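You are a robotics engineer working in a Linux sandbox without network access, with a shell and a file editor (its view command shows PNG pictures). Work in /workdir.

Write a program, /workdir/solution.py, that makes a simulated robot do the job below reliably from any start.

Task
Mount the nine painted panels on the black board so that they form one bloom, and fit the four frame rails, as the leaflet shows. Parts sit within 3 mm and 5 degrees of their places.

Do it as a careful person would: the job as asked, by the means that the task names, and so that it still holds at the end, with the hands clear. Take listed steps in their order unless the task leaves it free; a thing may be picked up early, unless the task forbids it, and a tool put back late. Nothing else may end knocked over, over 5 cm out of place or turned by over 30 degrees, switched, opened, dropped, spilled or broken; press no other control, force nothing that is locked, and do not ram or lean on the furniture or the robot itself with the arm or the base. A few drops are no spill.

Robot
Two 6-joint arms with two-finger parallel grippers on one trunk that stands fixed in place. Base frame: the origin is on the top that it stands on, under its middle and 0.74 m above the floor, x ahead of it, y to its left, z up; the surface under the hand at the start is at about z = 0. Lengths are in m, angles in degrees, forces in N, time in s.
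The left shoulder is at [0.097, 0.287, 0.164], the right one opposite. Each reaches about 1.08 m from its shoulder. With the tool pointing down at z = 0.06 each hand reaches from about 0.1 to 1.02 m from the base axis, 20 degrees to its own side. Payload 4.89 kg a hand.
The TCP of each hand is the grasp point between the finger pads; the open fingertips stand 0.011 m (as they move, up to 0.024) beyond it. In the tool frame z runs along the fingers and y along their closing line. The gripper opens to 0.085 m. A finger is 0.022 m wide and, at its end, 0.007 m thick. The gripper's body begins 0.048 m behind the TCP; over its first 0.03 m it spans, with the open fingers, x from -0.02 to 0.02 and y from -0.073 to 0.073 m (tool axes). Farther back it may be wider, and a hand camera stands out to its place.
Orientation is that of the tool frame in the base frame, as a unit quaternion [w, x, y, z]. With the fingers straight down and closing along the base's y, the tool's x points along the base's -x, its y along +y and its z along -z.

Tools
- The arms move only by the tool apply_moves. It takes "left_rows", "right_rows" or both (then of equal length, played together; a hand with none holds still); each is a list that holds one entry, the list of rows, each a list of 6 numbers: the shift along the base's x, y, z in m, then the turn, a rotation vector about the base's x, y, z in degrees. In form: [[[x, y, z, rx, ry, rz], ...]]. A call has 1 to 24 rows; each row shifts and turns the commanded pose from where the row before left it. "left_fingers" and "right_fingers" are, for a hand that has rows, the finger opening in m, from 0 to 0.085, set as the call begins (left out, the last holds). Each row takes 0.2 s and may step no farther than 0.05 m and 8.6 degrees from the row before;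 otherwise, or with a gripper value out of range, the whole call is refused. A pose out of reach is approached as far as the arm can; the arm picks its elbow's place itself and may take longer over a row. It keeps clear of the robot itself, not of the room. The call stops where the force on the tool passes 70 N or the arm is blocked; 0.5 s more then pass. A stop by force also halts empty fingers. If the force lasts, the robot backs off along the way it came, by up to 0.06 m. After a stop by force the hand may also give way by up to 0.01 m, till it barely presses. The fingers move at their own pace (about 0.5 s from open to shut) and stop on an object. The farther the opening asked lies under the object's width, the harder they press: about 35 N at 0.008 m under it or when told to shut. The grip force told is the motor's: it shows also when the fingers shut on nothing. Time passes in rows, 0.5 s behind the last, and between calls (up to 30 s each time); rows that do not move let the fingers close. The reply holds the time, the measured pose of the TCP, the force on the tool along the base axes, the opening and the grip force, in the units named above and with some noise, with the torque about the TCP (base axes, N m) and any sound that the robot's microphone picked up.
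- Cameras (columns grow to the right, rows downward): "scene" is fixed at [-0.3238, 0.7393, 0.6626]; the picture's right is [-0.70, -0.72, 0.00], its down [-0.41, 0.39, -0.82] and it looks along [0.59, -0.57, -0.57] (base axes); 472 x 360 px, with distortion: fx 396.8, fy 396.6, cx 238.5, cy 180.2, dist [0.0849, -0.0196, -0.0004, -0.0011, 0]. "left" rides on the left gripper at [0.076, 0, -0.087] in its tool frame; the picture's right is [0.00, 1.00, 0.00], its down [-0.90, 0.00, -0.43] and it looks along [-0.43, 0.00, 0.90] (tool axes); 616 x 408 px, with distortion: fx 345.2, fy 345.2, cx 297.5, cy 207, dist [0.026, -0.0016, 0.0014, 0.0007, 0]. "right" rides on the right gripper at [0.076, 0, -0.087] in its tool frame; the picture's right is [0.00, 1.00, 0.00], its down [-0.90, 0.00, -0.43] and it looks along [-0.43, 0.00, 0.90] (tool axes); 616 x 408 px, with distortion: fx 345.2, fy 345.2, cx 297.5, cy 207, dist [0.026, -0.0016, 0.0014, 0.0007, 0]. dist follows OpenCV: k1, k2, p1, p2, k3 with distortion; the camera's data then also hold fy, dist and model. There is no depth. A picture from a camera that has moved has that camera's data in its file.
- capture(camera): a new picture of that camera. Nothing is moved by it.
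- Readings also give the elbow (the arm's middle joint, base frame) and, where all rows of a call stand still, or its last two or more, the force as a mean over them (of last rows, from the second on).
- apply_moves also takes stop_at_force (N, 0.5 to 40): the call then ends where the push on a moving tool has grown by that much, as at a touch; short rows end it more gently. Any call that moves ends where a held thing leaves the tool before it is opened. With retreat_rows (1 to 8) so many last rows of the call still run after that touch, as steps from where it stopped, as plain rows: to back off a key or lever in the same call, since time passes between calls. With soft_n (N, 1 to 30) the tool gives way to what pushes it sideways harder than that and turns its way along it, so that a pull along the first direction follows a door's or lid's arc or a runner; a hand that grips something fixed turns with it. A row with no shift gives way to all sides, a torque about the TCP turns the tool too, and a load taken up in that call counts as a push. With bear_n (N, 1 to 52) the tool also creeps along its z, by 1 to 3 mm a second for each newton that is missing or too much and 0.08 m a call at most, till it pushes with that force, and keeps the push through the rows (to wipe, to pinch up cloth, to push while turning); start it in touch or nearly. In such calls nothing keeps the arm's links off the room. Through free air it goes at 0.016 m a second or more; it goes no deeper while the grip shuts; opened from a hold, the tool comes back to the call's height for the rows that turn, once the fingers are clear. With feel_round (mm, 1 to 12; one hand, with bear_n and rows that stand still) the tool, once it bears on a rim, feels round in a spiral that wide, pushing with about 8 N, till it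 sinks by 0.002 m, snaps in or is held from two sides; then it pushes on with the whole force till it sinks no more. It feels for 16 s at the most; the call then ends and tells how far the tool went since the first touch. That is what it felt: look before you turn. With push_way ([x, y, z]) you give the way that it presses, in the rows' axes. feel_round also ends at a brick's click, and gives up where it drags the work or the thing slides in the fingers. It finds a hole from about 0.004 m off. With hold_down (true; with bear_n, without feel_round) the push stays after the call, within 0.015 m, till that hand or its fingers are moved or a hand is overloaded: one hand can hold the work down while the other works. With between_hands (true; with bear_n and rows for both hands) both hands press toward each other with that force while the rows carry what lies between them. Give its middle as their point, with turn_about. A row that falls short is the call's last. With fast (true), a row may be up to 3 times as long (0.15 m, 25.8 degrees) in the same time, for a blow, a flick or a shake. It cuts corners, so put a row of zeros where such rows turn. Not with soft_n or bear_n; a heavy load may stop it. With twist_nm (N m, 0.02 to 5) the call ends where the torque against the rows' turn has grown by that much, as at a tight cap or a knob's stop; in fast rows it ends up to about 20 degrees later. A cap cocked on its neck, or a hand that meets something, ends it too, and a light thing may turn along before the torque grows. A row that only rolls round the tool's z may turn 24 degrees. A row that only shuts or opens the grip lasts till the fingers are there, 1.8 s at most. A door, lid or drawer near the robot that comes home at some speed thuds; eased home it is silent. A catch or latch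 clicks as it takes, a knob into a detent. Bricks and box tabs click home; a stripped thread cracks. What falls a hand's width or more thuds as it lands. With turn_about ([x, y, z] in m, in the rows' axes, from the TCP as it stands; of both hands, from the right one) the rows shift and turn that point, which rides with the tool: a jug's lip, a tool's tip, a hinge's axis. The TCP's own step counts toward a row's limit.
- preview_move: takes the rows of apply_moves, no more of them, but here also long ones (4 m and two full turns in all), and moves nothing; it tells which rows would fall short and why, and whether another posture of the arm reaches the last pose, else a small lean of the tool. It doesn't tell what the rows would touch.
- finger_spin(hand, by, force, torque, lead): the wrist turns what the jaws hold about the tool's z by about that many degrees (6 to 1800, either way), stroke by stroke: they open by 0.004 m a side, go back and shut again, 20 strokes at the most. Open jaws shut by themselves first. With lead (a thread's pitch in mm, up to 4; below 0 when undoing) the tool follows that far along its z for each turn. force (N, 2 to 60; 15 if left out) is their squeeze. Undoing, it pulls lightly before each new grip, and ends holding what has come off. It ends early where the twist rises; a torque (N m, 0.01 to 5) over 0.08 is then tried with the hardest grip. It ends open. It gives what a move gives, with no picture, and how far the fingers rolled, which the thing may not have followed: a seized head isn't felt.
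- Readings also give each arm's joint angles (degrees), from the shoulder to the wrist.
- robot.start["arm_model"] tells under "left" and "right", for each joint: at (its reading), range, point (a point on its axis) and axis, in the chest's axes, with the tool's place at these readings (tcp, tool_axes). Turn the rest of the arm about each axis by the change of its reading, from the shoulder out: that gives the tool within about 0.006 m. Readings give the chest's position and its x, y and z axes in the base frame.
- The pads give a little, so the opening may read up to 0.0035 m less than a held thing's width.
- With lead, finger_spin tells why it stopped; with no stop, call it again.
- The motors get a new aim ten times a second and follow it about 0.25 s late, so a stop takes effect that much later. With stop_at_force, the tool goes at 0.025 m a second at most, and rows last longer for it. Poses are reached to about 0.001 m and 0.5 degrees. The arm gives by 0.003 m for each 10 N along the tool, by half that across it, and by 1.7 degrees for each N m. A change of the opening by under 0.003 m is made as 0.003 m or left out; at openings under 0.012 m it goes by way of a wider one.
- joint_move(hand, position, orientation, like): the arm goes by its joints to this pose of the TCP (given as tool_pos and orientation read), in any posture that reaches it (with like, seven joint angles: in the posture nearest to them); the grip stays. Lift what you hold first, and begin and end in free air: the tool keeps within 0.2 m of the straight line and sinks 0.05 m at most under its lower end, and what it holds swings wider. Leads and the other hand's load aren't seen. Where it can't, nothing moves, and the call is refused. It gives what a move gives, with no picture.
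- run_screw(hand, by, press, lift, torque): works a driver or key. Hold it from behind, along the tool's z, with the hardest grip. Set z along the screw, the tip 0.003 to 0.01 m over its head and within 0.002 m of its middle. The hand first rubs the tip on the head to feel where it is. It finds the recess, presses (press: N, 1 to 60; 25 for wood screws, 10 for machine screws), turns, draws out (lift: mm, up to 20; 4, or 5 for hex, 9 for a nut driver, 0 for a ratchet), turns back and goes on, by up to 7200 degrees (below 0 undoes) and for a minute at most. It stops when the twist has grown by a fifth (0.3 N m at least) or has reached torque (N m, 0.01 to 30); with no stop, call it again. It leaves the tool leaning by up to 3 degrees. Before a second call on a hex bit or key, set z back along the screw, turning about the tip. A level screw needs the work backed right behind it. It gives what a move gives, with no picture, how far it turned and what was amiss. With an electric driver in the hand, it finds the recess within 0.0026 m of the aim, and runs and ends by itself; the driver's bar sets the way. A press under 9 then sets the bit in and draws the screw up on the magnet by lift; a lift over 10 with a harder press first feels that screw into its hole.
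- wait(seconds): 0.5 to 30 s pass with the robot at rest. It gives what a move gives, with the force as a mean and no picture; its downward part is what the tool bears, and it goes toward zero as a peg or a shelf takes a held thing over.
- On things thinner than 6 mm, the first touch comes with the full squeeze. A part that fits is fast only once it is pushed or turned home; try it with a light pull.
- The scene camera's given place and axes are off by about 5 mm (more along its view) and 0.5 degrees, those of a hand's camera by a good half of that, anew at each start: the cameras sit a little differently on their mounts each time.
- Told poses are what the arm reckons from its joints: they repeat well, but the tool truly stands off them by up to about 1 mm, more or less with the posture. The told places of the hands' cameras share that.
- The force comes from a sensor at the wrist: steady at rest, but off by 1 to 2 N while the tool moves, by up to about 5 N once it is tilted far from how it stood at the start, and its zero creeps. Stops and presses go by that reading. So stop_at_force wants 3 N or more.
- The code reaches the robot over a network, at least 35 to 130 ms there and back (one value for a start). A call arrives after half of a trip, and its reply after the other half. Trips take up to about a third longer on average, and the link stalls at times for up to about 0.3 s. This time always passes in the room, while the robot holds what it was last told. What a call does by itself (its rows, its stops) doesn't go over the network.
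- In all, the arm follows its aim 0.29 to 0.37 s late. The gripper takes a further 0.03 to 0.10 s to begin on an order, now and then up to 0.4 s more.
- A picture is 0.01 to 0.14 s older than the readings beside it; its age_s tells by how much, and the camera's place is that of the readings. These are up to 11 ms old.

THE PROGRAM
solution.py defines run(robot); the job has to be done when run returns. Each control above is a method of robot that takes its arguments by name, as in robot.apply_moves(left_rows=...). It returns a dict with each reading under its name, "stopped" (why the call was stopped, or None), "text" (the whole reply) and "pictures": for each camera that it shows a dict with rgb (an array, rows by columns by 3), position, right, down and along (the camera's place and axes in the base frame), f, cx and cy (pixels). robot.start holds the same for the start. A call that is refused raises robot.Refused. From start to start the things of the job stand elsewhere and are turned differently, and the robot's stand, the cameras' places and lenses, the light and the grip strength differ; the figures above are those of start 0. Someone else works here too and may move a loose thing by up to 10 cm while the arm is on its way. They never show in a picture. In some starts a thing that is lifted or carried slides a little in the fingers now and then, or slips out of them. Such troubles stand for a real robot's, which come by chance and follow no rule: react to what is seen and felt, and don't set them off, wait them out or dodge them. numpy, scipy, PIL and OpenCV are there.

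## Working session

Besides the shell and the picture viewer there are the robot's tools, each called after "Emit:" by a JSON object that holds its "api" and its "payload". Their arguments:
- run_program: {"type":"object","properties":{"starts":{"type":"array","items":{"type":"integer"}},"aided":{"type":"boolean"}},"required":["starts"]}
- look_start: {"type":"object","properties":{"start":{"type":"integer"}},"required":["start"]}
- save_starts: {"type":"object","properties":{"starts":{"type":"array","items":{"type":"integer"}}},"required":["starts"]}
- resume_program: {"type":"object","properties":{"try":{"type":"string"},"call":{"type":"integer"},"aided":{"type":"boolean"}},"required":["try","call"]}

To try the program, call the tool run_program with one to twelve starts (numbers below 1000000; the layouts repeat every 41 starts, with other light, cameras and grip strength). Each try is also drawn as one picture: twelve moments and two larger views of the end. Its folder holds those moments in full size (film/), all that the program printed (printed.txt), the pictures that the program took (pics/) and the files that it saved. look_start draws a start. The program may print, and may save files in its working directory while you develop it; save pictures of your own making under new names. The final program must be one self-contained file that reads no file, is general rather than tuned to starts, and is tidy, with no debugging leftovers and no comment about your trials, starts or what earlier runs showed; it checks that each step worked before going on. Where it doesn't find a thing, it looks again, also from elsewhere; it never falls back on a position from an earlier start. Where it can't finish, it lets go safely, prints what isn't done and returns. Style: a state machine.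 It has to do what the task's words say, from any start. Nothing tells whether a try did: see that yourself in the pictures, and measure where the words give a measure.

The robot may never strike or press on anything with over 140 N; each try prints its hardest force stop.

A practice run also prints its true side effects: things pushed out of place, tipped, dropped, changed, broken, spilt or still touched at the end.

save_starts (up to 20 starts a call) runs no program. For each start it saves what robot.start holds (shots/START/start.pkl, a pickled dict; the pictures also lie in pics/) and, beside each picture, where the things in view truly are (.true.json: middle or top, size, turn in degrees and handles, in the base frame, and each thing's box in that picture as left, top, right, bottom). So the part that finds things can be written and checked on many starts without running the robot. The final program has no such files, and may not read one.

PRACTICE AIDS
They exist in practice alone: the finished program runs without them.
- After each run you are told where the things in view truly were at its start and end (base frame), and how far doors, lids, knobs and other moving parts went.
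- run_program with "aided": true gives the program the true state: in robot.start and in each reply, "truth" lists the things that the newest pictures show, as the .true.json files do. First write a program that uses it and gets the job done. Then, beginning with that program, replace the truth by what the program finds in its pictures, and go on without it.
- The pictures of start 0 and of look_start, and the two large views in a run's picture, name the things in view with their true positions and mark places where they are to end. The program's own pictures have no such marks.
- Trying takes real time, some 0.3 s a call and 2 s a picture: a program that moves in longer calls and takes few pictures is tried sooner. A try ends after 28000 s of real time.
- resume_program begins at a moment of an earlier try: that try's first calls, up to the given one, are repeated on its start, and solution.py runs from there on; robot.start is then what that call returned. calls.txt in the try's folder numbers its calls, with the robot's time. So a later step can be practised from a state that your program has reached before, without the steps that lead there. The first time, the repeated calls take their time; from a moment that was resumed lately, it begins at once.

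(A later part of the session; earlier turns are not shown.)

```bash
cd /workdir && cat src/e_scene.py src/f_motion.py
```

```text
# ---------------------------------------------------------------- what lies where

TABLE = Solid.box((-1, 2), (-2, 2), (-0.1, 0))
TALLEST = LEAFLET_HEIGHT + 0.01
TABLE_PLACES = grid(spread(-0.06, 0.8, 0.006), spread(-0.7, 1.15, 0.006), (0,))
FOUND, STILL_THERE = 0.68, 0.58         # scores of a match


@dataclass(eq=False)
class Seat:
    """A part's place, in the board frame."""
    name: str
    model: Model
    places: list            # more than one where the part fits either way round
    entry: float            # how far above its seat the part meets its block or pins
    step: int               # seats of a lower step are filled first
    part: "Thing" = None
    tries: int = 0


@dataclass(eq=False)
class Thing:
    model: Model
    frame: np.ndarray = None            # where it was last seen
    missing: bool = True
    detail: float = 0.0                 # pixels a metre in the picture that placed it
    tumbled: bool = False               # it may lie at any height and tilt

    def solids(self):
        return [] if self.frame is None else [solid.at(self.frame) for solid in self.model.solids]

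    def points(self, frame=None):
        return apply(self.frame if frame is None else frame, self.model.edge_points)

    def note(self, frame, view):
        self.frame, self.missing, self.detail = frame, False, view.pixels_per_metre(frame[:3, 3])


def kit_seats():
    """The seats in the leaflet's order. Corners go first and the middle last, to leave room for the fingers."""
    panels, short_rail, long_rail = kit_models()
    seats = []
    for (row, column), model in panels.items():
        place = pose((ROWS[row][0], COLUMNS[column][0], BOARD_TOP + PANEL_HEIGHT / 2))
        seats.append(Seat(model.name, model, [place], BLOCK_TOP - BOARD_TOP, (row == 1) + (column == 1)))
    height = BOARD_TOP + RAIL_HEIGHT / 2
    for name, side in (("left", 1), ("right", -1)):
        places = [flat_pose(0, side * PINS[1], height, yaw) for yaw in (0, 180)]
        seats.append(Seat(name + " short rail", short_rail, places, PIN_TOP - BOARD_TOP, 3))
    for name, side in (("far", 1), ("near", -1)):
        places = [flat_pose(side * PINS[0], 0, height, yaw) for yaw in (90, -90)]
        seats.append(Seat(name + " long rail", long_rail, places, PIN_TOP - BOARD_TOP - RAIL_HEIGHT / 2, 4))
    return seats


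def leeway_for(model, shift, lift=0.0):
    """Leeway that lets the ends of a model move about as far as its middle."""
    swing = np.degrees(np.array([lift, lift, 0.8 * shift]) / np.r_[model.half[1::-1], norm(model.half[:2])])
    return np.r_[shift, shift, lift, np.minimum(swing, 12)]


class Scene:
    """The board, the parts and the things in the way, as the pictures have shown them."""

    def __init__(self):
        self.seats = kit_seats()
        self.parts = [Thing(seat.model) for seat in self.seats]
        self.board, self.leaflet, self.clock = Thing(board_model()), Thing(leaflet_model()), Thing(clock_model())
        self.rail_models = list(dict.fromkeys(seat.model for seat in self.seats if not seat.model.patterned))
        self.held = None

    def loose(self):
        mounted = [seat.part for seat in self.seats]
        return [part for part in self.parts if part not in mounted and part is not self.held]

    def solids(self, *left_out):
        things = [self.board, self.leaflet, self.clock] + self.parts
        return [solid for thing in things if thing not in left_out for solid in thing.solids()]

    def obstacles(self, *left_out):
        """The solids, the table, and the space over ground that has not been looked at."""
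        if self.leaflet.missing:
            unknown = Solid.box((-1, 2), (-2, 2), (0, TALLEST))
        else:
            unknown = Solid.box((0.2, 1), (-2, -0.46), (0, TALLEST)).at(self.board.frame)
        return self.solids(self.held, *left_out) + [TABLE, unknown]

    def set_board(self, frame):
        self.board.frame = frame
        for seat in self.seats:
            if seat.part is not None:
                seat.part.frame = frame @ seat.places[0]

    def observe(self, view):
        """Brings the scene up to date with a picture."""
        if self.board.missing:
            self.find_fixture(view, self.board, self.likely_places(view, self.board.model, 0.004, 150))
        if self.board.missing:
            return
        ahead, aside, _ = (TABLE_PLACES - self.board.frame[:3, 3]).T
        if self.leaflet.missing:
            behind = TABLE_PLACES[(ahead > 0.2) & (np.abs(aside) < 0.3)]
            self.find_fixture(view, self.leaflet, behind[::2], np.arange(-30.0, 31, 3))
        if self.clock.missing:
            beside = TABLE_PLACES[np.abs(aside) > 0.2]
            self.find_fixture(view, self.clock, beside[view.sees(beside)])
        for part in self.loose():
            if part.frame is not None:
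                self.follow(view, part)
        self.find_parts(view, [part for part in self.loose() if part.missing])

    def likely_places(self, view, model, blur, count, floor=0.0):
        """Places for the origin of a model where the picture has the colour of its middle."""
        middle = norm(model.skin_points[:, :2]) < 0.014
        height = model.skin_points[middle, 2].mean()
        rest = 0 if model is self.board.model else model.half[2]
        tops = TABLE_PLACES + (floor + rest + height) * UP
        if floor > 0:
            tops = tops[(np.abs(tops - self.board.frame[:3, 3])[:, :2] < BOARD_HALF + 0.02).all(1)]
        tops = tops[(norm(tops - view.frame[:3, 3]) < 0.65) & view.sees(tops, self.leaflet.solids())]
        if not len(tops):
            return tops
        seen = sample(view.layer("colour", blur * view.pixels_per_metre(tops.mean(0))), view.project(tops))
        difference = norm((seen - model.skin_colours[-1, middle].mean(0)) * [0.4, 1, 1])
        return tops[np.argsort(difference)[:count]] - height * UP

    def find_fixture(self, view, thing, places, turns=None):
        fits = [refine(view, thing.model, frame, leeway_for(thing.model, 0.005), self.solids(thing))
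                for frame in search(view, thing.model, places, turns)]
        frame, score = max(fits, key=lambda fit: fit[1], default=(None, 0))
        if score > FOUND:
            thing.note(frame, view)

    def shown(self, view, part):
        """The share of a part's top that the picture must show."""
        return view.sees(apply(part.frame, part.model.skin_points), self.solids(part)).mean()

    def follow(self, view, part):
        """Checks that a part is still where it was, and places it better if this picture is closer."""
        detail = view.pixels_per_metre(part.frame[:3, 3])
        if detail < 600 or self.shown(view, part) < 0.65:
            return
        leeway = leeway_for(part.model, 0.003, 0.004 * part.tumbled)
        frame, score = refine(view, part.model, part.frame, leeway, self.solids(part))
        if score < (FOUND if part.missing else STILL_THERE):
            part.missing = part.missing or detail > 0.6 * part.detail
        elif part.missing and not part.model.patterned:
            return
        elif part.missing or detail > 0.8 * part.detail:
            part.note(frame, view)

    def find_parts(self, view, wanted):
        """Searches the picture for missing parts; the best fit takes a place."""
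        others = self.solids(*wanted)
        models = list(dict.fromkeys(part.model for part in wanted))
        if not all(model.patterned for model in models):
            models = [model for model in models if model.patterned] + self.rail_models
        fits = []
        for model in models:
            tumbled = any(part.tumbled for part in wanted if part.model is model)
            guesses = [part.frame for part in wanted if part.model is model and part.frame is not None
                       and self.shown(view, part) > 0.65]
            for floor in (0, BLOCK_TOP, PIN_TOP)[:3 if tumbled else 1]:
                places = self.likely_places(view, model, 0.008 if model.patterned else 0.003, 600, floor)
                guesses += search(view, model, places, keep=3 if model.patterned else 8, least_shown=0.85)
            fits += [(*self.fit(view, model, frame, others, tumbled), model) for frame in guesses]
        taken = [part.frame for part in self.parts if not part.missing and part is not self.held]
        for frame, score, model in sorted(fits, key=lambda fit: -fit[1]):
            if score > FOUND and self.is_vacant(model, frame, taken):
                taken.append(frame)
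                kin = [part for part in wanted if part.model is model and part.missing]
                shift = lambda part: 9 if part.frame is None else norm(part.frame[:3, 3] - frame[:3, 3])
                if kin:
                    min(kin, key=shift).note(frame, view)

    def fit(self, view, model, frame, others, tumbled=False):
        """The best pose near a guess, and its score. Only its ends tell which kind a rail is."""
        leeway = leeway_for(model, 0.004, 0.005 * tumbled)
        if model.patterned:
            return refine(view, model, frame, leeway, others, least_shown=0.85, tries=100 + 100 * tumbled)
        frame, _ = refine(view, model, frame, leeway, others, blurs=(0.003, 0.0016))
        frame, score = refine(view, model, slide_along(view, model, frame, others, 0.85), leeway / 2, others, 0.85)
        return frame, min(score, (score + end_match(view, model, frame, others) + 0.1) / 2)

    def is_vacant(self, model, frame, taken):
        """Whether a part could lie there: not where another one does, nor inside the board or the leaflet."""
        inner = apply(frame, model.skin_points * [0.8, 0.6, 0])
        if any(solid.distance(inner).min() < 0 for solid in self.board.solids()[:1] + self.leaflet.solids()):
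            return False
        return all((np.abs(apply(inverse(frame), other[:3, 3])) > model.half * [1, 1, 1.3]).any() for other in taken)

    def confirm(self, view, part):
        """Places a part exactly, and checks that it is not turned otherwise or, a rail, of the other kind."""
        others = self.solids(part)
        guesses = [(model, part.frame) for model in self.rail_models]
        if part.model.patterned:
            guesses = [(part.model, part.frame @ pose(turn=turn * UP)) for turn in (0, 90, 180, 270)]
        fits = [(*self.fit(view, model, frame, others, part.tumbled), model) for model, frame in guesses]
        frame, score, model = max(fits, key=lambda fit: fit[1])
        if score > FOUND and model is not part.model:
            for rail in self.loose():
                rail.missing = rail.missing or rail is part or rail.model is model
            return
        leeway = leeway_for(part.model, 0.002, 0.003 * part.tumbled) + [0, 0, 0.0002, 0, 0, 0]
        part.frame = polish(view, part.model, frame if score > FOUND else part.frame, leeway, others)


# ---------------------------------------------------------------- moving and looking

CARRY_HEIGHT = 0.044                    # of a carried part's underside
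PARK_BEARINGS = (5, 40, 75, 110)
ROOM, CLEARANCE = 0.004, 0.004          # to the robot itself, and to things, on the way


class Setback(Exception):
    """A step did not go as planned."""


def at_height(frame, height):
    return shifted(frame, (height - frame[2, 3]) * UP)


def viewpoints(target, distances, slants, yaws):
    """Tool poses from which the hand camera looks at the target, at a slant from straight down."""
    distance, slant, yaw = grid(distances, slants, yaws).T
    tools = pose(turn=yaw[:, None] * UP) @ pose(turn=np.outer(25.5 - slant, (0, 1, 0))) @ POINTING_DOWN
    cameras = tools @ CAMERA_MOUNT
    return shifted(tools, target - distance[:, None] * cameras[:, :3, 2] - cameras[:, :3, 3]), slant


class Hands:
    """Moves the arms clear of each other and of the scene, and takes their pictures."""

    def __init__(self, robot, scene):
        self.robot, self.scene = robot, scene
        self.arms = [Arm(name, robot.start) for name in ("left", "right")]

    def other(self, arm):
        return self.arms[arm is self.arms[0]]

    def parks(self, arm):
        return [arm.station(bearing, 0.29, 0.38) for bearing in PARK_BEARINGS]

    def read(self, reply):
        for arm in self.arms:
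            arm.read(reply)

    def play(self, arm, rows, opening=None, **options):
        """Plays rows; tells why they were stopped, if they were."""
        if opening is not None:
            options[arm.name + "_fingers"] = float(np.clip(opening, 0, MAX_OPENING))
        for first in range(0, len(rows), 24):
            reply = self.robot.apply_moves(**{arm.name + "_rows": [rows[first:first + 24]]}, **options)
            self.read(reply)
            if reply["stopped"]:
                return reply["stopped"]
        return None

    def set_fingers(self, arm, opening):
        self.play(arm, [[0.0] * 6] * 4, opening)

    def rows_for(self, arm, legs, pace):
        """Rows along the legs of a path, with a pause at each corner and a rest at the end."""
        rows, start = [], arm.pose
        for leg in legs:
            leg = np.concatenate([line(a, b, PATH_STEP * 1.1) for a, b in zip([start, *leg], leg)])
            rows += rows_along(start, leg[::-pace][::-1]) + [[0.0] * 6]
            start = leg[-1]
        return rows + [[0.0] * 6]

    def follow(self, arm, legs, opening=None, pace=4):
        stopped = self.play(arm, self.rows_for(arm, legs, pace), opening)
        shift, turn = gap_between(arm.pose, legs[-1][-1])
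        if stopped or shift > 0.004 or turn > 2:
            raise Setback(f"the {arm.name} arm did not get through: {stopped or 'out of reach'}")

    def move_straight(self, arm, target, opening=None):
        self.follow(arm, [line(arm.pose, target)], opening, 3)

    def feel_towards(self, arm, target, force, step=0.004):
        """Goes slowly in a line; tells whether something was met on the way."""
        return self.play(arm, rows_along(arm.pose, line(arm.pose, target, step)), stop_at_force=force) is not None

    def in_reach(self, arm, legs):
        """The robot's own word on whether it can go along these legs."""
        share = 24 // len(legs)
        tools = np.concatenate([leg[::-int(np.ceil(len(leg) / share))][::-1] for leg in legs])
        reply = self.robot.preview_move(**{arm.name + "_rows": [rows_along(arm.pose, tools)]})
        return "every row is in reach" in reply["text"]

    def routes(self, arm, start, end):
        """Ways of going up or down, across, and up or down again, each as a list of legs."""
        low, high = sorted((start[2, 3], end[2, 3]))
        levels = np.array([0.09, 0.16, 0.24, 0.33, 0.42])
        between, above = levels[(levels > low + 0.02) & (levels < high - 0.02)], levels[levels > high + 0.01]
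        bearing = np.mean([np.degrees(np.arctan2(*(tool[:2, 3] - arm.shoulder[:2])[::-1])) for tool in (start, end)])
        roll = arm.solve(np.array([start, end]))[0][:, 5].mean()
        for detour, height in itertools.product((False, True), [high, *between[::-1], *[low][:int(high > low + 0.02)], *above]):
            first, last = at_height(start, height), at_height(end, height)
            stops = [first, *[arm.station(arm.side * bearing, 0.42, height, arm.side * roll)][:detour], last]
            for curved in (False, True):
                across = [arm.leg(a, b, curved) for a, b in zip(stops, stops[1:])]
                yield ([line(start, first)] * int(abs(height - start[2, 3]) > 0.001) + across
                       + [line(last, end)] * int(abs(height - end[2, 3]) > 0.001))

    def route(self, arm, start, end, other_tool, opening, load=None):
        """The first way that is clear, or no tighter than its own ends are."""
        links, obstacles = self.other(arm).links(other_tool), self.scene.obstacles()
        ends = np.array([start, end])
        least_room = np.clip(arm.room(ends, links, opening).min() - 0.002, -0.015, ROOM)
        least_clearance = min(CLEARANCE, arm.clearance(ends, obstacles, opening, load).min() - 0.001)
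        for legs in self.routes(arm, start, end):
            tools = np.concatenate(legs)
            if (arm.room(tools[::-2], links, opening).min() > least_room
                    and arm.clearance(tools, obstacles, opening, load).min() > least_clearance):
                return legs
        return None

    def way_for(self, arm, tools, opening):
        """The legs, maybe none, that park the other arm so that this one can go through the poses; else None."""
        other = self.other(arm)
        stops = [arm.pose, *tools]
        parks = [other.pose] + self.parks(other)
        gaps = np.array([arm.gap_to(np.array(tools), other.links(park)).min() for park in parks])
        for park in (parks[index] for index in np.argsort(-np.minimum(gaps, 0.035).round(2), kind="stable")):
            if all(self.route(arm, a, b, park, opening) for a, b in zip(stops, stops[1:])):
                legs = [] if park is other.pose else self.route(other, other.pose, park, arm.pose, other.opening)
                if legs is not None:
                    return legs
        return None

    def make_way(self, arm, tools, opening):
        legs = self.way_for(arm, tools, opening)
        if legs:
            self.follow(self.other(arm), legs)
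        return legs is not None

    def travel(self, arm, target, opening=None, load=None):
        span = max(arm.opening, opening or 0)
        legs = self.route(arm, arm.pose, target, self.other(arm).pose, span, load)
        if not legs and self.make_way(arm, [target], span):
            legs = self.route(arm, arm.pose, target, self.other(arm).pose, span, load)
        if not legs:
            raise Setback(f"no clear way for the {arm.name} arm")
        self.follow(arm, legs, opening, 4 if load is None else 3)

    def park(self, arm):
        self.travel(arm, self.parks(arm)[0], MAX_OPENING)

    def look(self, arm):
        self.read(self.robot.wait(seconds=0.5))
        links = np.concatenate([arm.links()[:4], self.other(arm).links(), POST])
        radii = 0.8 * np.r_[LINK_RADII[:4], LINK_RADII, POST_RADII]
        view = View(self.robot.capture(camera=arm.name)["pictures"][arm.name], arm, links, radii)
        table = view.table_colour()
        if table is not None:
            arm.balance = TABLE_RGB / table
        view.balance = np.float32(arm.balance)
        return view

    def free_viewpoints(self, arm, target, distances, slants):
        """Reachable tool poses with a clear sight of the target, and their slants."""
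        tools, slants = viewpoints(target, distances, slants, np.arange(-180.0, 180, 30))
        eyes = (tools @ CAMERA_MOUNT)[:, :3, 3]
        sights = np.stack([eyes, np.broadcast_to(target, eyes.shape)], 1)[:, None]
        free = (segment_distances(sights, arm.solve(tools)[1][:, :4])[:, 0] > LINK_RADII[:4]).all(1)
        free &= (arm.room(tools) > 0.015) & (arm.clearance(tools, self.scene.obstacles(), MAX_OPENING) > 0.02)
        free &= np.max([arm.gap_to(tools, self.other(arm).links(park)) for park in self.parks(self.other(arm))], 0) > 0.03
        for solid in self.scene.leaflet.solids():
            free &= ~solid.hides(eyes, target)
        return tools[free], slants[free]

    def go_and_look(self, options):
        """The picture from the first of the (arm, tool pose) options that can be reached."""
        for arm, tool in options[:8]:
            if self.make_way(arm, [tool], MAX_OPENING):
                self.travel(arm, tool, MAX_OPENING)
                return self.look(arm)
        return None

    def look_at(self, target, distance, earlier=()):
        """A picture of a place on the table, if possible from another side than the earlier ones."""
        options = []
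        for arm in self.arms:
            tools, slants = self.free_viewpoints(arm, target, distance * np.array([1, 1.2]), (0.0, 12.0, 25.5))
            for tool, slant in zip(tools, slants):
                shift, turn = gap_between(arm.pose, tool)
                cost = slant / 25 + shift / 0.5 + turn / 200 + 4 * norm(tool[:3, 3] - target) / distance
                cost += sum(3 * np.exp(-gap_between(view.tool, tool)[0] / 0.08 - gap_between(view.tool, tool)[1] / 90)
                            for view in earlier)
                options.append((cost, arm, tool))
        return self.go_and_look([option[1:] for option in sorted(options, key=lambda option: option[0])])

    def calibrate(self, arm):
        """Finds how the hand camera truly sits, and where the board is for this arm, from views of the board."""
        board = self.scene.board
        spots = apply(board.frame, grid((-0.04, 0.04), (-0.05, 0.05), (BOARD_TOP,)))
        found = [self.free_viewpoints(arm, spot, (0.2, 0.27), (10.0, 25.5, 38.0)) for spot in spots]
        tools, slants = (np.concatenate(column) for column in zip(*found))
        measured = []
        for tool in in_touring_order(arm, varied(tools, np.abs(slants - 25.5) / 40, 6)):
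            view = self.go_and_look([(arm, tool)])
            if view is not None:
                others = self.scene.solids(board)
                frame, score = refine(view, board.model, board.frame, leeway_for(board.model, 0.004, 0.001), others)
                if score > STILL_THERE:
                    frame = polish(view, board.model, frame, leeway_for(board.model, 0.002, 0.002), others)
                    measured.append((view, measure_edges(view, board.model, frame, 2.0, others)))
        if len(measured) < 3:
            return []
        misfit = lambda s: np.concatenate([edge_misfit(view, nudged(view.frame, s[:6]), nudged(board.frame, s[6:]), edges)
                                           for view, edges in measured])
        steps = solve_robustly(misfit, np.array([0.003] * 3 + [0.35] * 3 + [0.005, 0.005, 0, 0, 0, 1]))
        arm.mount, arm.board = nudged(arm.mount, steps[:6]), nudged(board.frame, steps[6:])
        self.scene.set_board(arm.board)
        return [view for view, _ in measured]


def varied(tools, costs, count):
    """So many of the poses, cheap and unlike one another in place and turn."""
    traits = np.c_[tools[:, :3, 3] / 0.08, tools[:, :3, 0]]
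    chosen, novelty = [], np.full(len(tools), 9.0)
    for _ in range(min(count, len(tools))):
        chosen.append((novelty - costs).argmax())
        novelty = np.minimum(novelty, norm(traits - traits[chosen[-1]]))
    return tools[chosen]


def in_touring_order(arm, tools):
    return tools[np.argsort(arm.solve(tools)[0][:, 5])] if len(tools) else tools
```

```bash
cd /workdir && cat src/g_grasps.py
```

```text
# ---------------------------------------------------------------- choosing grasps

HOVER = 0.075                           # how far over a grasp the hand stops to look
FINGER_PLAYS = (0.011, 0.007, 0.004)    # each side, on the way down to a part
RELEASE_PLAY = 0.002
EARLY_RELEASES = (0.0, 0.003, 0.0055)   # above the seat, where neighbours leave the fingers no room
TILTS = range(-50, 51, 10)


@dataclass(eq=False)
class Grasp:
    tool: np.ndarray                    # in the part's frame
    width: float
    cost: float


@dataclass(eq=False)
class Transfer:
    """One move of one part: to its seat, or to a spot on the table."""
    arm: Arm
    part: Thing
    grasp: Grasp
    opening: float                      # of the fingers on the way down
    way_out: np.ndarray                 # level shift that takes the part from under an overhang
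    goal: np.ndarray                    # in the board frame if there is a seat
    seat: Seat = None
    release: float = 0.0


def grasps_of(model):
    """Grasps from above, tilted about the closing line. They cost more if the camera sees neither end."""
    if model.patterned:
        sides, overlaps, offsets = (0, 90, 180, 270), (0.0145, 0.011), (0, 0.007, -0.007)
    else:
        sides, overlaps, offsets = (0, 180), (0.0145, 0.0095), 0.011 * np.arange(-7, 8)
    grasps = []
    for side, overlap, offset, tilt in itertools.product(sides, overlaps, offsets, TILTS):
        length, width = 2 * model.half[:2][::1 if side % 180 == 0 else -1]
        tool = pose(turn=(0, tilt, 0)) @ POINTING_DOWN
        grip = np.array([offset, 0, model.half[2] - overlap / 3])
        to_tip = (2 * overlap / 3 - 0.011 * abs(tool[0, 2])) / -tool[2, 2]
        tool = shifted(tool, grip + (to_tip - tip_reach(width)) * tool[:3, 2])
        ends = apply(inverse(tool @ CAMERA_MOUNT), grid((-length / 2, length / 2), (0,), model.half[2:]))
        unseen = np.abs(ends[:, 1] / ends[:, 2]).min() > 0.55
        cost = abs(tilt) / 10 + (overlaps[0] - overlap) / 0.006 + 7 * abs(offset) / length + 4 * unseen
        grasps.append(Grasp(pose(turn=side * UP) @ tool, width, cost))
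    return grasps


def tightness(gaps):
    """A cost for small gaps between the capsules, which stand a little proud of the robot."""
    return np.where(gaps > -0.004, np.maximum(0, 0.012 - gaps) / 0.004, np.inf)


class Planner:
    """Decides which arm takes a part, how, and by way of which spot on the table if one grasp won't do."""

    def __init__(self, hands, scene):
        self.hands, self.scene = hands, scene
        self.grasps = {model: grasps_of(model) for model in dict.fromkeys(seat.model for seat in scene.seats)}
        self.refused = []               # (arm, tool pose) that the robot has turned down
        self.cut_off = []               # (arm, tool pose) with no clear way to it at present

    def strain(self, arm, tools):
        """A cost for coming down on each pose: near the arm's limits or the other arm; infinite out of reach."""
        hovers, other = shifted(tools, HOVER * UP), self.hands.other(arm)
        joints = arm.solve(tools)[0]
        room = np.minimum(arm.room(tools), arm.room(hovers))
        costs = np.maximum(0, 45 - joints[:, 2]) / 15 + np.maximum(0, np.abs(joints[:, 5]) - 140) / 20 + tightness(room)
        for shunned_arm, shunned in self.refused + self.cut_off:
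            shift, turn = gap_between(shunned, tools)
            costs[(shift < 0.02) & (turn < 7) & (shunned_arm is arm)] = np.inf
        good = np.isfinite(costs)
        if good.any():
            costs[good] += np.min([0.5 * index + tightness(arm.gap_to(hovers[good], other.links(park)) / 3)
                                   for index, park in enumerate(self.hands.parks(other))], 0)
        return costs

    def fits(self, arm, tool, openings, obstacles, margin):
        """Whether the hand can come straight down to a pose and work its fingers there."""
        tools = shifted(np.tile(tool, (7, 1, 1)), np.outer((0, 0.004, 0.009, 0.016, 0.028, 0.045, HOVER), UP))
        return all(arm.clearance(tools, obstacles, opening).min() > margin for opening in openings)

    def pick(self, arm, part, grasp, ignored=()):
        """The finger opening and the way out for a grasp of a part where it lies, or None."""
        tool, obstacles = part.frame @ grasp.tool, self.scene.obstacles(part, *ignored)
        for play in FINGER_PLAYS:
            opening = min(grasp.width + 2 * play, MAX_OPENING)
            if self.fits(arm, tool, (opening, grasp.width), obstacles, 0.0018):
                way_out = self.way_out(arm, part, grasp, obstacles)
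                return None if way_out is None else (opening, way_out)
        return None

    def way_out(self, arm, part, grasp, obstacles):
        overhangs = self.scene.clock.solids()[:1]
        is_free = lambda shift: all(solid.distance(part.points() + shift + rise * UP).min() > 0.003
                                    for solid in overhangs for rise in np.arange(0.005, 0.045, 0.005))
        if is_free(np.zeros(3)):
            return np.zeros(3)
        start = shifted(part.frame @ grasp.tool, 0.002 * UP)
        load = apply(inverse(grasp.tool), part.model.edge_points)
        for length in (0.006, 0.012, 0.018, 0.025, 0.035, 0.05, 0.07, 0.1):
            for shift in filter(is_free, circle(length, 0, 24)):
                end = shifted(start, shift)
                tools = np.concatenate([line(start, end, 0.004), line(end, shifted(end, 0.03 * UP), 0.005)])
                if arm.clearance(tools, obstacles, grasp.width, load).min() > 0.0015 and np.isfinite(tightness(arm.room(tools))).all():
                    return shift
        return None

    def release_at(self, arm, part, grasp, frame):
        """How far above its seat the part has to be let go, or None if the hand has no room there."""
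        obstacles = self.scene.obstacles(part)
        for release in EARLY_RELEASES:
            tool = shifted(frame @ grasp.tool, release * UP)
            if self.fits(arm, tool, (grasp.width + 2 * RELEASE_PLAY, grasp.width), obstacles, 0.0003):
                return release
        return None

    def ranked(self, arm, model, frames):
        """Costs of all grasps at all of the part's poses; infinite where the arm can't reach."""
        grasps = self.grasps[model]
        costs = np.array([grasp.cost for grasp in grasps])
        for frame in frames:
            costs = costs + self.strain(arm, frame @ np.array([grasp.tool for grasp in grasps]))
        return costs

    def direct(self, part, seat, ignored=(), dearest=np.inf):
        """The cheapest transfer of a part to a seat in one grasp, with its cost."""
        options = []
        for arm, place in itertools.product(self.hands.arms, seat.places):
            if arm.board is not None:
                frame = self.scene.board.frame @ place
                effort = sum(norm(f[:2, 3] - arm.shoulder[:2]) for f in (frame, part.frame))
                costs = self.ranked(arm, part.model, (part.frame, frame)) + effort + gap_between(part.frame, frame)[1] / 300
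                options += [(cost, arm, place, grasp) for cost, grasp in zip(costs, self.grasps[part.model])]
        best = None, dearest
        for cost, arm, place, grasp in sorted(options, key=lambda option: option[0]):
            if cost >= best[1]:
                break
            release = self.release_at(arm, part, grasp, self.scene.board.frame @ place)
            pick = None if release is None else self.pick(arm, part, grasp, ignored)
            if pick is not None:
                cost += release / 0.011 + (grasp.width + 2 * FINGER_PLAYS[0] - pick[0]) / 0.014 + norm(pick[1]) / 0.02
                if cost < best[1]:
                    best = Transfer(arm, part, grasp, *pick, place, seat, release), cost
        return best

    def spots(self, part, near):
        """Poses on the table, round the board, with room for a part and the fingers; nearest first."""
        middle = self.scene.board.frame[:3, 3]
        places = grid(np.arange(0.14, 0.52, 0.03), middle[1] + np.arange(-0.36, 0.48, 0.03), (part.model.half[2],))
        places = places[np.argsort(norm(places - near))]
        yaws = np.arange(0, part.model.turn_range, 30.0)
        outline = part.model.edge_points[::3]
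        solids = self.scene.obstacles(part)
        solids = [solid for solid in solids if solid is not TABLE]
        for place in places:
            frames = flat_pose(*place, yaws)
            points = apply(frames, np.vstack([outline, outline + 0.025 * UP]))
            gaps = np.min([solid.distance(points).min(1) for solid in solids], 0)
            bases = np.min([norm(points[..., :2] - arm.shoulder[:2]).min(1) for arm in self.hands.arms], 0)
            yield from frames[(gaps > 0.03) & (bases > 0.15)]

    def by_way_of_table(self, part, seat=None, near=None, shunned=None):
        """A transfer to a free spot from which the part can go to its seat, with the cost of both moves."""
        grasps = self.grasps[part.model]
        picks = {}
        for arm in self.hands.arms:
            costs = self.ranked(arm, part.model, [part.frame])
            for index in np.argsort(costs)[:np.isfinite(costs).sum()]:
                pick = self.pick(arm, part, grasps[index])
                if pick is not None:
                    picks[arm, index] = costs[index], pick
                if sum(key[0] is arm for key in picks) >= 24:
                    break
        best = None, np.inf
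        if not picks:
            return best
        onward = self.onward_grasps(part, seat)
        near = (part.frame[:3, 3] + self.scene.board.frame[:3, 3]) / 2 if near is None else near
        for count, frame in enumerate(self.spots(part, near)):
            if best[0] is not None and count > 150:
                break
            if shunned is not None and norm(frame[:3, 3] - shunned) < 0.06:
                continue
            there = self.cheapest(frame, grasps, {key: cost for key, (cost, _) in picks.items()})
            cost = there[1] + self.cheapest(frame, grasps, onward)[1] + norm(frame[:3, 3] - near) / 0.15
            if cost < best[1] and self.release_at(there[0][0], part, grasps[there[0][1]], frame) == 0:
                arm, index = there[0]
                best = Transfer(arm, part, grasps[index], *picks[arm, index][1], frame), cost
        return best

    def onward_grasps(self, part, seat):
        """Costs, by arm and grasp, of the grasps that would do at the seat."""
        grasps, result = self.grasps[part.model], {}
        for arm, place in itertools.product(self.hands.arms, seat.places):
            if arm.board is not None:
                frame = self.scene.board.frame @ place
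                costs = self.ranked(arm, part.model, [frame])
                order = np.argsort(costs)[:np.isfinite(costs).sum()]
                usable = (index for index in order if self.release_at(arm, part, grasps[index], frame) is not None)
                for index in itertools.islice(usable, 12):
                    result[arm, index] = min(costs[index], result.get((arm, index), np.inf))
        return result

    def cheapest(self, frame, grasps, costs):
        """Of the (arm, grasp index) keys, the cheapest that reaches a part at this pose, with its cost."""
        best = None, np.inf
        for arm in self.hands.arms:
            keys = [key for key in costs if key[0] is arm]
            if keys:
                tools = frame @ np.array([grasps[index].tool for _, index in keys])
                totals = [costs[key] for key in keys] + self.strain(arm, tools)
                if totals.min() < best[1]:
                    best = keys[totals.argmin()], totals.min()
        return best

    def hovers(self, transfer):
        goal = transfer.goal if transfer.seat is None else self.scene.board.frame @ transfer.goal
        return shifted(np.array([transfer.part.frame, goal]) @ transfer.grasp.tool, HOVER * UP)

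    def plan(self, part, seat):
        """The best next transfer to which there is a clear way, or None."""
        self.cut_off = []
        for _ in range(12):
            transfer = self.best_transfer(part, seat)
            if transfer is None or self.hands.way_for(transfer.arm, self.hovers(transfer), transfer.opening) is not None:
                return transfer
            hovers = self.hovers(transfer)
            gets_to_part = self.hands.way_for(transfer.arm, hovers[:1], transfer.opening) is not None
            self.cut_off.append((transfer.arm, shifted(hovers[int(gets_to_part)], -HOVER * UP)))
        return None

    def best_transfer(self, part, seat):
        """The next transfer that brings a part towards its seat, be it of a neighbour that is in the way."""
        transfer, cost = self.direct(part, seat)
        if cost > 7:
            relay, relay_cost = self.by_way_of_table(part, seat)
            if relay_cost + 4 < cost:
                transfer = relay
        if transfer is not None:
            return transfer
        gap = lambda other: min(solid.distance(other.points()).min() for solid in part.solids())
        seat_gap = lambda other: norm(other.points() - (self.scene.board.frame @ seat.places[0])[:3, 3]).min() - 0.04
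        neighbours = [other for other in self.scene.loose() if other is not part and not other.missing]
        for other in sorted(neighbours, key=lambda other: min(gap(other), seat_gap(other))):
            if min(gap(other), seat_gap(other)) < 0.04:
                its_seat = next(each for each in self.scene.seats if each.model is other.model and each.part is None)
                transfer, _ = self.by_way_of_table(other, its_seat, other.frame[:3, 3], other.frame[:3, 3])
                if transfer is not None:
                    return transfer
        return None
```

```bash
cd /workdir && cat src/h_job.py; cat tools/dev.py tools/build.py tools/ed.py tools/tr.sh tools/calls.py
```

```text
# ---------------------------------------------------------------- the state machine

SQUEEZE = 0.011                         # the fingers are told to shut this far under a part's width
TRIES_PER_SEAT = 4
# Shifts (x, y, turn) of the aim, in the board frame, after each time that a part would not go in.
AIM_SHIFTS = np.array([(0, 0, 0), (0, 0, 0), (0, 1, 0), (0, -1, 0), (1, 0, 0), (-1, 0, 0), (0, 0, 1), (0, 0, -1)])


def seat_error(part, frame, seat_frames):
    """How far a part's corners are, at the most, beside and above those of its seat."""
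    corners = grid(*np.c_[-part.model.half, part.model.half])
    errors = [apply(frame, corners) - apply(seat_frame, corners) for seat_frame in seat_frames]
    error = min(errors, key=lambda error: norm(error).max())
    return norm(error[:, :2]).max(), error[:, 2].max()


class Job:
    """Each state is a method that does one step, checks it, and returns the next state."""

    def __init__(self, robot):
        self.robot = robot
        self.scene = Scene()
        self.hands = Hands(robot, self.scene)
        self.planner = Planner(self.hands, self.scene)
        self.seat = self.part = self.transfer = None
        self.grip = None                # the held part's pose in the tool frame
        self.misses = 0                 # times that the held part would not go in
        self.setbacks = 0

    def run(self):
        state = self.rise
        while state is not None:
            try:
                state = state()
            except (Setback, self.robot.Refused) as trouble:
                print(f"{state.__name__}: {trouble}")
                self.setbacks += 1
                state = self.recover if self.setbacks < 30 else None
        undone = [seat.name for seat in self.scene.seats if seat.part is None]
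        print("Not done: " + ", ".join(undone) if undone else "All panels and rails are seated.")

    def rise(self):
        for arm in self.hands.arms:
            self.hands.move_straight(arm, at_height(arm.pose, max(arm.pose[2, 3], TALLEST + 0.05)), MAX_OPENING)
        return self.find_board

    def find_board(self):
        """Looks along the table for the board, and for the leaflet that stands behind it."""
        scene, views = self.scene, []
        for x, y in ((0.3, 0.2), (0.3, -0.05), (0.3, 0.45), (0.3, 0.7), (0.3, -0.3)) * 2:
            if scene.board.missing:
                views += self.observe(np.array([x, y, 0]), 0.45, views)
        if scene.board.missing:
            print("The board is nowhere to be seen.")
            return self.finish
        for side in (0, 0.12, -0.12) * 2:
            if scene.leaflet.missing:
                views += self.observe(scene.board.frame[:3, 3] + [0.18, side, 0], 0.47, views)
        if scene.leaflet.missing:
            print("The leaflet is nowhere to be seen, so the hands can't come down safely.")
            return self.finish
        return self.calibrate

    def calibrate(self):
        for arm in self.hands.arms[::-1]:
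            if arm.board is None:
                for view in self.hands.calibrate(arm):
                    self.scene.observe(view)
        return self.survey

    def survey(self):
        """Looks round the board till all parts are found."""
        middle, views = self.scene.board.frame[:3, 3], []
        for offset in ((0, -0.28), (0, 0.3), (-0.2, 0.12), (0.17, 0.28), (-0.17, 0.38), (-0.16, -0.2), (0.13, -0.25)):
            kinds = [part.model.patterned for part in self.scene.loose() if part.missing]
            if (offset[1] > 0) in kinds or (offset == (0, -0.28) and self.scene.clock.missing):
                views += self.observe(middle + (*offset, 0), 0.36, views)
        return self.choose

    def observe(self, target, distance, earlier):
        view = self.hands.look_at(target, distance, earlier)
        if view is None:
            return []
        self.scene.observe(view)
        return [view]

    def choose(self):
        """Takes the next empty seat in the leaflet's order, and the loose part for it."""
        empty = [seat for seat in self.scene.seats if seat.part is None]
        step = min((seat.step for seat in empty), default=None)
        due = [seat for seat in empty if seat.step == step and seat.tries < TRIES_PER_SEAT]
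        if not due:
            return self.finish
        pairs = [(seat, part) for seat in due for part in self.scene.loose() if part.model is seat.model]
        middle = self.scene.board.frame[:3, 3]
        distance = lambda part: 9 if part.frame is None else norm(part.frame[:3, 3] - middle)
        self.seat, self.part = min(pairs, key=lambda pair: (not pair[1].tumbled, pair[0].tries // 3, distance(pair[1])))
        self.seat.tries += 1
        return self.seek if self.part.missing else self.plan

    def seek(self):
        """Looks for a missing part: round where it was, then all round the board."""
        middle, views = self.scene.board.frame[:3, 3], []
        places = middle + grid((-0.19, 0, 0.17), (-0.32, -0.12, 0.08, 0.26, 0.42), (0,))
        if self.part.frame is None:
            places = places[np.argsort(places[:, 1] * (-1 if self.part.model.patterned else 1))]
        else:
            last = self.part.frame[:3, 3] * [1, 1, 0]
            places = np.vstack([last, last, last + circle(0.08, 0, 4), places[np.argsort(norm(places - last))]])
        for place in places:
            views += self.observe(place, 0.27, views)
            if not self.part.missing:
                return self.plan
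        self.seat.tries += 4
        raise Setback(f"{self.part.model.name} is nowhere to be seen")

    def plan(self):
        self.transfer = self.planner.plan(self.part, self.seat)
        if self.transfer is None:
            self.part.missing = True
            self.seat.tries += 2
            raise Setback(f"no way to take {self.part.model.name} to its seat")
        return self.approach

    def goal_frame(self):
        transfer = self.transfer
        return transfer.goal if transfer.seat is None else self.scene.board.frame @ transfer.goal

    def approach(self):
        """Brings the hand over the part and looks whether it is still there."""
        hands, transfer = self.hands, self.transfer
        arm, part = transfer.arm, transfer.part
        if arm.board is not None:
            self.scene.set_board(arm.board)
        planned = part.frame
        hovers = self.planner.hovers(transfer)
        hands.make_way(arm, hovers, transfer.opening)
        start, legs = arm.pose, []
        for hover in hovers:
            tool = shifted(hover, -HOVER * UP)
            legs += hands.route(arm, start, hover, hands.other(arm).pose, transfer.opening) or [hover[None]]
            if not hands.in_reach(arm, legs + [tool[None]]):
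                self.planner.refused.append((arm, tool))
                return self.plan
            start = hover
        hands.travel(arm, hovers[0], transfer.opening)
        view = hands.look(arm)
        self.scene.observe(view)
        if not part.missing:
            self.scene.confirm(view, part)
        if part.missing:
            return self.choose
        shift, turn = gap_between(planned, part.frame)
        pick = self.planner.pick(arm, part, transfer.grasp)
        if shift > 0.02 or turn > 12 or pick is None:
            return self.choose
        transfer.opening, transfer.way_out = pick
        return self.grasp

    def grasp(self):
        hands, transfer = self.hands, self.transfer
        arm, part = transfer.arm, transfer.part
        tool = part.frame @ transfer.grasp.tool
        hands.follow(arm, [line(arm.pose, shifted(tool, 0.045 * UP)), line(*shifted(np.array([tool] * 2), np.outer((0.045, 0.026), UP)))], transfer.opening)
        if hands.feel_towards(arm, tool, 7, 0.006):
            raise Setback(f"the fingers met something on the way down to {part.model.name}")
        hands.set_fingers(arm, transfer.grasp.width - SQUEEZE)
        if not self.holds():
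            raise Setback(f"the fingers did not close on {part.model.name}")
        self.scene.held, self.grip, self.misses = part, inverse(arm.pose) @ part.frame, 0
        return self.lift

    def holds(self):
        return -0.0055 < self.transfer.arm.opening - self.transfer.grasp.width < 0.003

    def load(self):
        return apply(self.grip, self.transfer.part.model.edge_points)

    def raised(self, tool):
        """The tool pose straight above this one at which the held part is carried."""
        return shifted(tool, (CARRY_HEIGHT - apply(tool, self.load())[:, 2].min()) * UP)

    def lift(self):
        arm, way_out = self.transfer.arm, self.transfer.way_out
        if norm(way_out) > 0:
            self.hands.move_straight(arm, shifted(arm.pose, 0.0025 * UP))
            if self.hands.feel_towards(arm, shifted(arm.pose, way_out), 8):
                raise Setback("the part met something on its way out")
        self.hands.move_straight(arm, self.raised(arm.pose))
        return self.carry if self.holds() else self.recover

    def carry(self):
        target = self.raised(self.goal_frame() @ inverse(self.grip))
        self.hands.travel(self.transfer.arm, target, load=self.load())
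        return self.align if self.holds() else self.recover

    def measure_grip(self, view, slide, swing):
        """Where the part now sits in the fingers; it may have slid, or swung about the closing line."""
        model = self.transfer.part.model
        closing = np.abs(self.grip[1, :3]).round()
        leeway = np.r_[np.where(closing, 0.001, slide), np.where(closing, swing, 0.5)]
        frame, score = refine(view, model, view.tool @ self.grip, leeway, least_shown=0.4)
        if score < STILL_THERE:
            frame, score = refine(view, model, frame, leeway * 2.5, least_shown=0.4, tries=300)
        if score < 0.4:
            raise Setback(f"what the hand holds doesn't look like {model.name}")
        self.grip = inverse(view.tool) @ polish(view, model, frame, leeway / 2)

    def align(self):
        """Measures the part in the hand and brings it just over its goal."""
        hands, transfer = self.hands, self.transfer
        view = hands.look(transfer.arm)
        self.measure_grip(view, 0.004, 3)
        goal = self.goal_frame()
        if transfer.seat is not None:
            shift = AIM_SHIFTS[self.misses % len(AIM_SHIFTS)]
            goal = shifted(goal, rotate(self.scene.board.frame, 0.0009 * shift * [1, 1, 0])) @ pose(turn=0.4 * shift[2] * UP)
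        held = Grasp(inverse(self.grip), transfer.grasp.width, 0)
        release = self.planner.release_at(transfer.arm, transfer.part, held, self.goal_frame())
        transfer.release = EARLY_RELEASES[-1] if release is None else release
        self.aim = goal @ held.tool
        entry = 0 if transfer.seat is None else transfer.seat.entry
        over = shifted(self.aim, (entry + 0.004) * UP)
        hands.follow(transfer.arm, [line(transfer.arm.pose, self.raised(self.aim)), line(self.raised(self.aim), over)])
        return self.insert

    def insert(self):
        """Lowers the part by feel, and looks whether it went in."""
        hands, transfer = self.hands, self.transfer
        arm, part = transfer.arm, transfer.part
        hands.feel_towards(arm, shifted(self.aim, (transfer.release or -0.0015) * UP), 14, 0.003)
        if not self.holds():
            return self.recover
        if transfer.seat is None:
            return self.release
        view = hands.look(arm)
        self.measure_grip(view, 0.003, 3)
        beside, above = seat_error(part, view.tool @ self.grip, [self.goal_frame()])
        if beside < 0.003 and above < transfer.seat.entry - 0.003:
            return self.release
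        self.misses += 1
        if self.misses > 3:
            raise Setback(f"{part.model.name} won't go in")
        hands.move_straight(arm, self.raised(arm.pose))
        return self.align

    def release(self):
        hands, transfer = self.hands, self.transfer
        arm, part = transfer.arm, transfer.part
        hands.set_fingers(arm, transfer.grasp.width + 2 * RELEASE_PLAY + 0.0005)
        part.frame, part.tumbled, part.detail, self.scene.held = self.goal_frame(), False, 0, None
        hands.move_straight(arm, shifted(arm.pose, 0.03 * UP))
        hands.move_straight(arm, shifted(arm.pose, (HOVER - 0.03) * UP), MAX_OPENING)
        return self.choose if transfer.seat is None else self.verify

    def verify(self):
        """Looks whether the part sits in its seat."""
        part, seat = self.transfer.part, self.transfer.seat
        view = self.hands.look(self.transfer.arm)
        others = self.scene.solids(part)
        leeway = leeway_for(part.model, 0.0015, 0.002)
        frame, score = refine(view, part.model, part.frame, leeway, others)
        frame = polish(view, part.model, frame, leeway, others)
        beside, above = seat_error(part, frame, [self.goal_frame()])
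        if score > STILL_THERE and beside < 0.0025 and above < 0.0022:
            seat.part = part
        else:
            print(f"{seat.name} is {1000 * beside:.1f} mm beside and {1000 * above:.1f} mm above its seat")
            part.frame, part.tumbled, part.missing = frame, True, score < STILL_THERE
        self.scene.observe(view)
        return self.choose

    def recover(self):
        """Gets the hands free and clear after a setback."""
        hands, part = self.hands, self.scene.held
        if part is not None:
            arm = self.transfer.arm
            if self.holds():
                lowest = apply(arm.pose, self.load())[:, 2].min()
                hands.feel_towards(arm, shifted(arm.pose, -(lowest + 0.002) * UP), 5, 0.003)
            part.frame, part.tumbled, self.scene.held = arm.pose @ self.grip, True, None
            hands.set_fingers(arm, self.transfer.grasp.width + 2 * RELEASE_PLAY + 0.0005)
        if self.transfer is not None:
            self.transfer.part.missing = True
        for arm in hands.arms:
            if arm.pose[2, 3] < HOVER:
                hands.set_fingers(arm, max(arm.opening + 0.004, self.transfer.grasp.width + 2 * RELEASE_PLAY))
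                hands.move_straight(arm, at_height(arm.pose, HOVER + 0.02))
        return self.find_board if self.scene.leaflet.missing else self.choose

    def finish(self):
        for arm in self.hands.arms:
            if arm.pose[2, 3] < 0.2:
                self.hands.park(arm)
        return None


def run(robot):
    Job(robot).run()


# ================= dev wrapper
import pickle, time as _time, traceback, functools
np.set_printoptions(precision=3, suppress=True, linewidth=170)
def mm(v): return np.round(np.asarray(v) * 1000, 1)
import builtins as _b
_out = []
def print(*a, **k): _out.append(' '.join(map(str, a)))
class Rec:
    def __init__(s, robot):
        s._r = robot; s.Refused = robot.Refused; s.start = robot.start; s.log = []; s.n = 0; s.truth = None; s.t = 0
    def __getattr__(s, name):
        def call(**kw):
            s.n += 1
            r = getattr(s._r, name)(**kw)
            e = {k: v for k, v in r.items() if k != 'pictures'}
            if r.get('pictures'):
                e['pictures'] = {c: {k: (cv2.imencode('.png', np.asarray(v))[1] if k == 'rgb' else v) for k, v in p.items()} for c, p in r['pictures'].items()}
            if name == 'capture': s.truth = r.get('truth')
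            s.t = r.get('time', s.t)
            s.log.append((name, kw, e))
            if name == 'preview_move' and 'every row is in reach' not in r['text']: print('   PREVIEW', s.n, r['text'][:260])
            if r.get('stopped') and 'changed by as much' not in r['stopped']: print('   STOP', s.n, r['stopped'][:160])
            return r
        return call
def _true(job, part, frame):
    if not job.robot.truth: return ''
    kind = 'painted panel' if part.model.patterned else part.model.name.replace(' rail', ' frame rail')
    ts = [t for t in job.robot.truth if t['name'] == kind and (not part.model.patterned or np.allclose(t['size'][1::-1], 2 * part.model.half[:2], atol=6e-4))]
    if not ts: return 'notruth'
    t = min(ts, key=lambda t: norm(t['centre'] - frame[:3, 3])); R = part.model.turn_range
    return f"err {((frame[:3,3]-t['centre'])*1000).round(1)} {(yaw_of(frame)-t['yaw']-(90 if part.model.patterned else 0)+R/2)%R-R/2:.1f} tilt {tilt_of(frame):.1f}/{t['tilt']}"
def _trace(name):
    f = getattr(Job, name)
    @functools.wraps(f)
    def g(s):
        n0, c0 = s.robot.n, _time.process_time(); g0 = s.grip
        nxt = f(s); T = s.transfer; info = ''
        if name in ('find_board', 'calibrate', 'survey', 'seek'):
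            info = 'missing ' + ','.join(t.model.name for t in [s.scene.board, s.scene.leaflet, s.scene.clock] + s.scene.parts if t.missing)
        if name == 'calibrate': info += ''.join(f"\n      {a.name} {(inverse(CAMERA_MOUNT)@a.mount)[:3,3]*1000} {turn_between(np.eye(4),inverse(CAMERA_MOUNT)@a.mount)} " + ('none' if a.board is None else f"{a.board[:3,3]*1000} {turn_between(np.eye(4),a.board)}") for a in s.hands.arms)
        if name == 'choose' and s.seat: info = f"{s.seat.name} try {s.seat.tries}"
        if name == 'plan': info = f"{T.arm.name} {T.part.model.name} at {T.part.frame[:3,3]} w {T.grasp.width:.3f} tilt {np.degrees(np.arccos(-T.grasp.tool[2,2])):.0f} cost {T.grasp.cost:.1f} open {T.opening:.3f} out {norm(T.way_out):.3f} rel {T.release} {'SEAT' if T.seat else 'RELAY '+str(T.goal[:3,3])}"
        if name in ('approach', 'verify'): info = _true(s, T.part, T.part.frame) + ' ' + getattr(s, 'dbg', '')
        if name == 'grasp': info = f"w {T.arm.opening:.4f} F {T.arm.force}"
        if name in ('align', 'insert') and g0 is not None:
            info = f"slid {mm(s.grip[:3,3]-g0[:3,3])} {turn_between(g0,s.grip).round(1)} rel {T.release} F {T.arm.force} " + getattr(s, 'dbg', '')
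        s.dbg = ''
        if name not in ('lift', 'carry', 'release', 'rise') or nxt == s.recover: print(f"{n0:4d} {s.robot.t:5.0f}s cpu{_time.process_time()-c0:4.1f} {name}>{nxt and nxt.__name__} {info}")
        return nxt
    setattr(Job, name, g)
for _n in [n for n, f in vars(Job).items() if callable(f) and f.__code__.co_argcount == 1 and n not in ('run', 'goal_frame', 'holds', 'load')]: _trace(_n)
_se = seat_error
def seat_error(part, frame, seats):
    r = _se(part, frame, seats); d = inverse(_job.scene.board.frame); _job.dbg = f"| off {mm((d@frame)[:3,3]-(d@seats[0])[:3,3])} {turn_between(seats[0],frame).round(1)} max {r[0]*1000:.1f} {r[1]*1000:.1f}"
    return r
def run(robot):
    global _job
    rec = Rec(robot); _job = Job(rec)
    try: _job.run()
    except Exception: print(traceback.format_exc()); _b.print(traceback.format_exc()[-600:])
    open('trace.txt', 'w').write('\n'.join(_out) + '\n')
    _b.print(rec.n, 'calls', rec.t, 's; misses', sum('insert>align' in l or 'insert>wiggle' in l for l in _out), '|', ' / '.join(l[:90] for l in _out if not l.startswith(' ') and not l[:1].isdigit())[:700])
    st = dict(robot.start)
    pickle.dump((st, rec.log), open('log.pkl', 'wb'))
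import glob,sys,os,base64,textwrap
def source():
    s=''.join(open(f).read() for f in sorted(glob.glob('/workdir/src/*.py')))
    b=base64.b64encode(open('/workdir/v/bloom.webp','rb').read()).decode() if os.path.exists('/workdir/v/bloom.webp') else ''
    return s.replace('@BLOOM@','\n'.join(textwrap.wrap(b,116)))
if __name__=='__main__':
    s=source(); open('/workdir/tools/sol.py','w').write(s)
    if 'dev' in sys.argv: s+=open('/workdir/tools/dev.py').read()
    if 'lib' not in sys.argv: open('/workdir/solution.py','w').write(s)
def sub(f,*pairs):
    p='/workdir/src/'+f if not f.startswith('tools') else '/workdir/'+f
    import glob; p=glob.glob(p+'*')[0]; s=open(p).read()
    for a,b in zip(pairs[::2],pairs[1::2]):
        assert s.count(a)==1,(s.count(a),a)
        s=s.replace(a,b)
    open(p,'w').write(s)
def block(f,start,end,new):
    """replace from the line starting with start up to (not including) the line starting with end"""
    import glob; p=glob.glob(('/workdir/src/'+f if not f.startswith('tools') else '/workdir/'+f)+'*')[0]; s=open(p).read()
    assert s.count(start)==1,(s.count(start),start); i=s.index(start); j=s.index(end,i+1) if end else len(s)
    open(p,'w').write(s[:i]+new+s[j:])
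#!/bin/bash
# compact trace: tools/tr.sh run [from] [to]
awk -v a=${2:-0} -v b=${3:-99999} '{n=$1+0; if ($0 ~ /^ *[0-9]+ +[0-9]+s/) cur=n; if (cur>=a && cur<=b) print}' runs/$1*/trace.txt | sed -e 's/  */ /g' -e 's/\[ /[/g' -e 's/ \]/]/g' -e 's/ cpu 0\.[0-9]//' | grep -v 'choose>plan' | cut -c1-${W:-170}
import sys,pickle,glob,numpy as np
np.set_printoptions(precision=1,suppress=True,linewidth=200)
st,log=pickle.load(open(glob.glob(f'/workdir/runs/{sys.argv[1]}*')[0]+'/log.pkl','rb'))
off=int(sys.argv[4]) if len(sys.argv)>4 else 0
for i in range(int(sys.argv[2]),int(sys.argv[3])+1):
    n,kw,e=log[i-1-off]
    h=next((k[:-5] for k in kw if k.endswith('_rows')),None)
    if n=='apply_moves':
        r=np.array(kw[h+'_rows'][0]); print(i,e['time'],h,len(r),r.sum(0)*[1e3,1e3,1e3,1,1,1],{k:(round(v,4) if isinstance(v,float) else v) for k,v in kw.items() if 'rows' not in k},'->',np.array(e[h+'_tool_pos'])*1e3,e[h+'_orientation'],'F',e[h+'_contact_force'],'T',e[h+'_ft_torque'],'w',e[h+'_width'],e[h+'_grasp_force'],(e['stopped'] or '')[:90],[l for l in e['text'].split('\n') if 'sound' in l or 'heard' in l])
    else: print(i,n,e['text'][:150] if n=='preview_move' else '')
```

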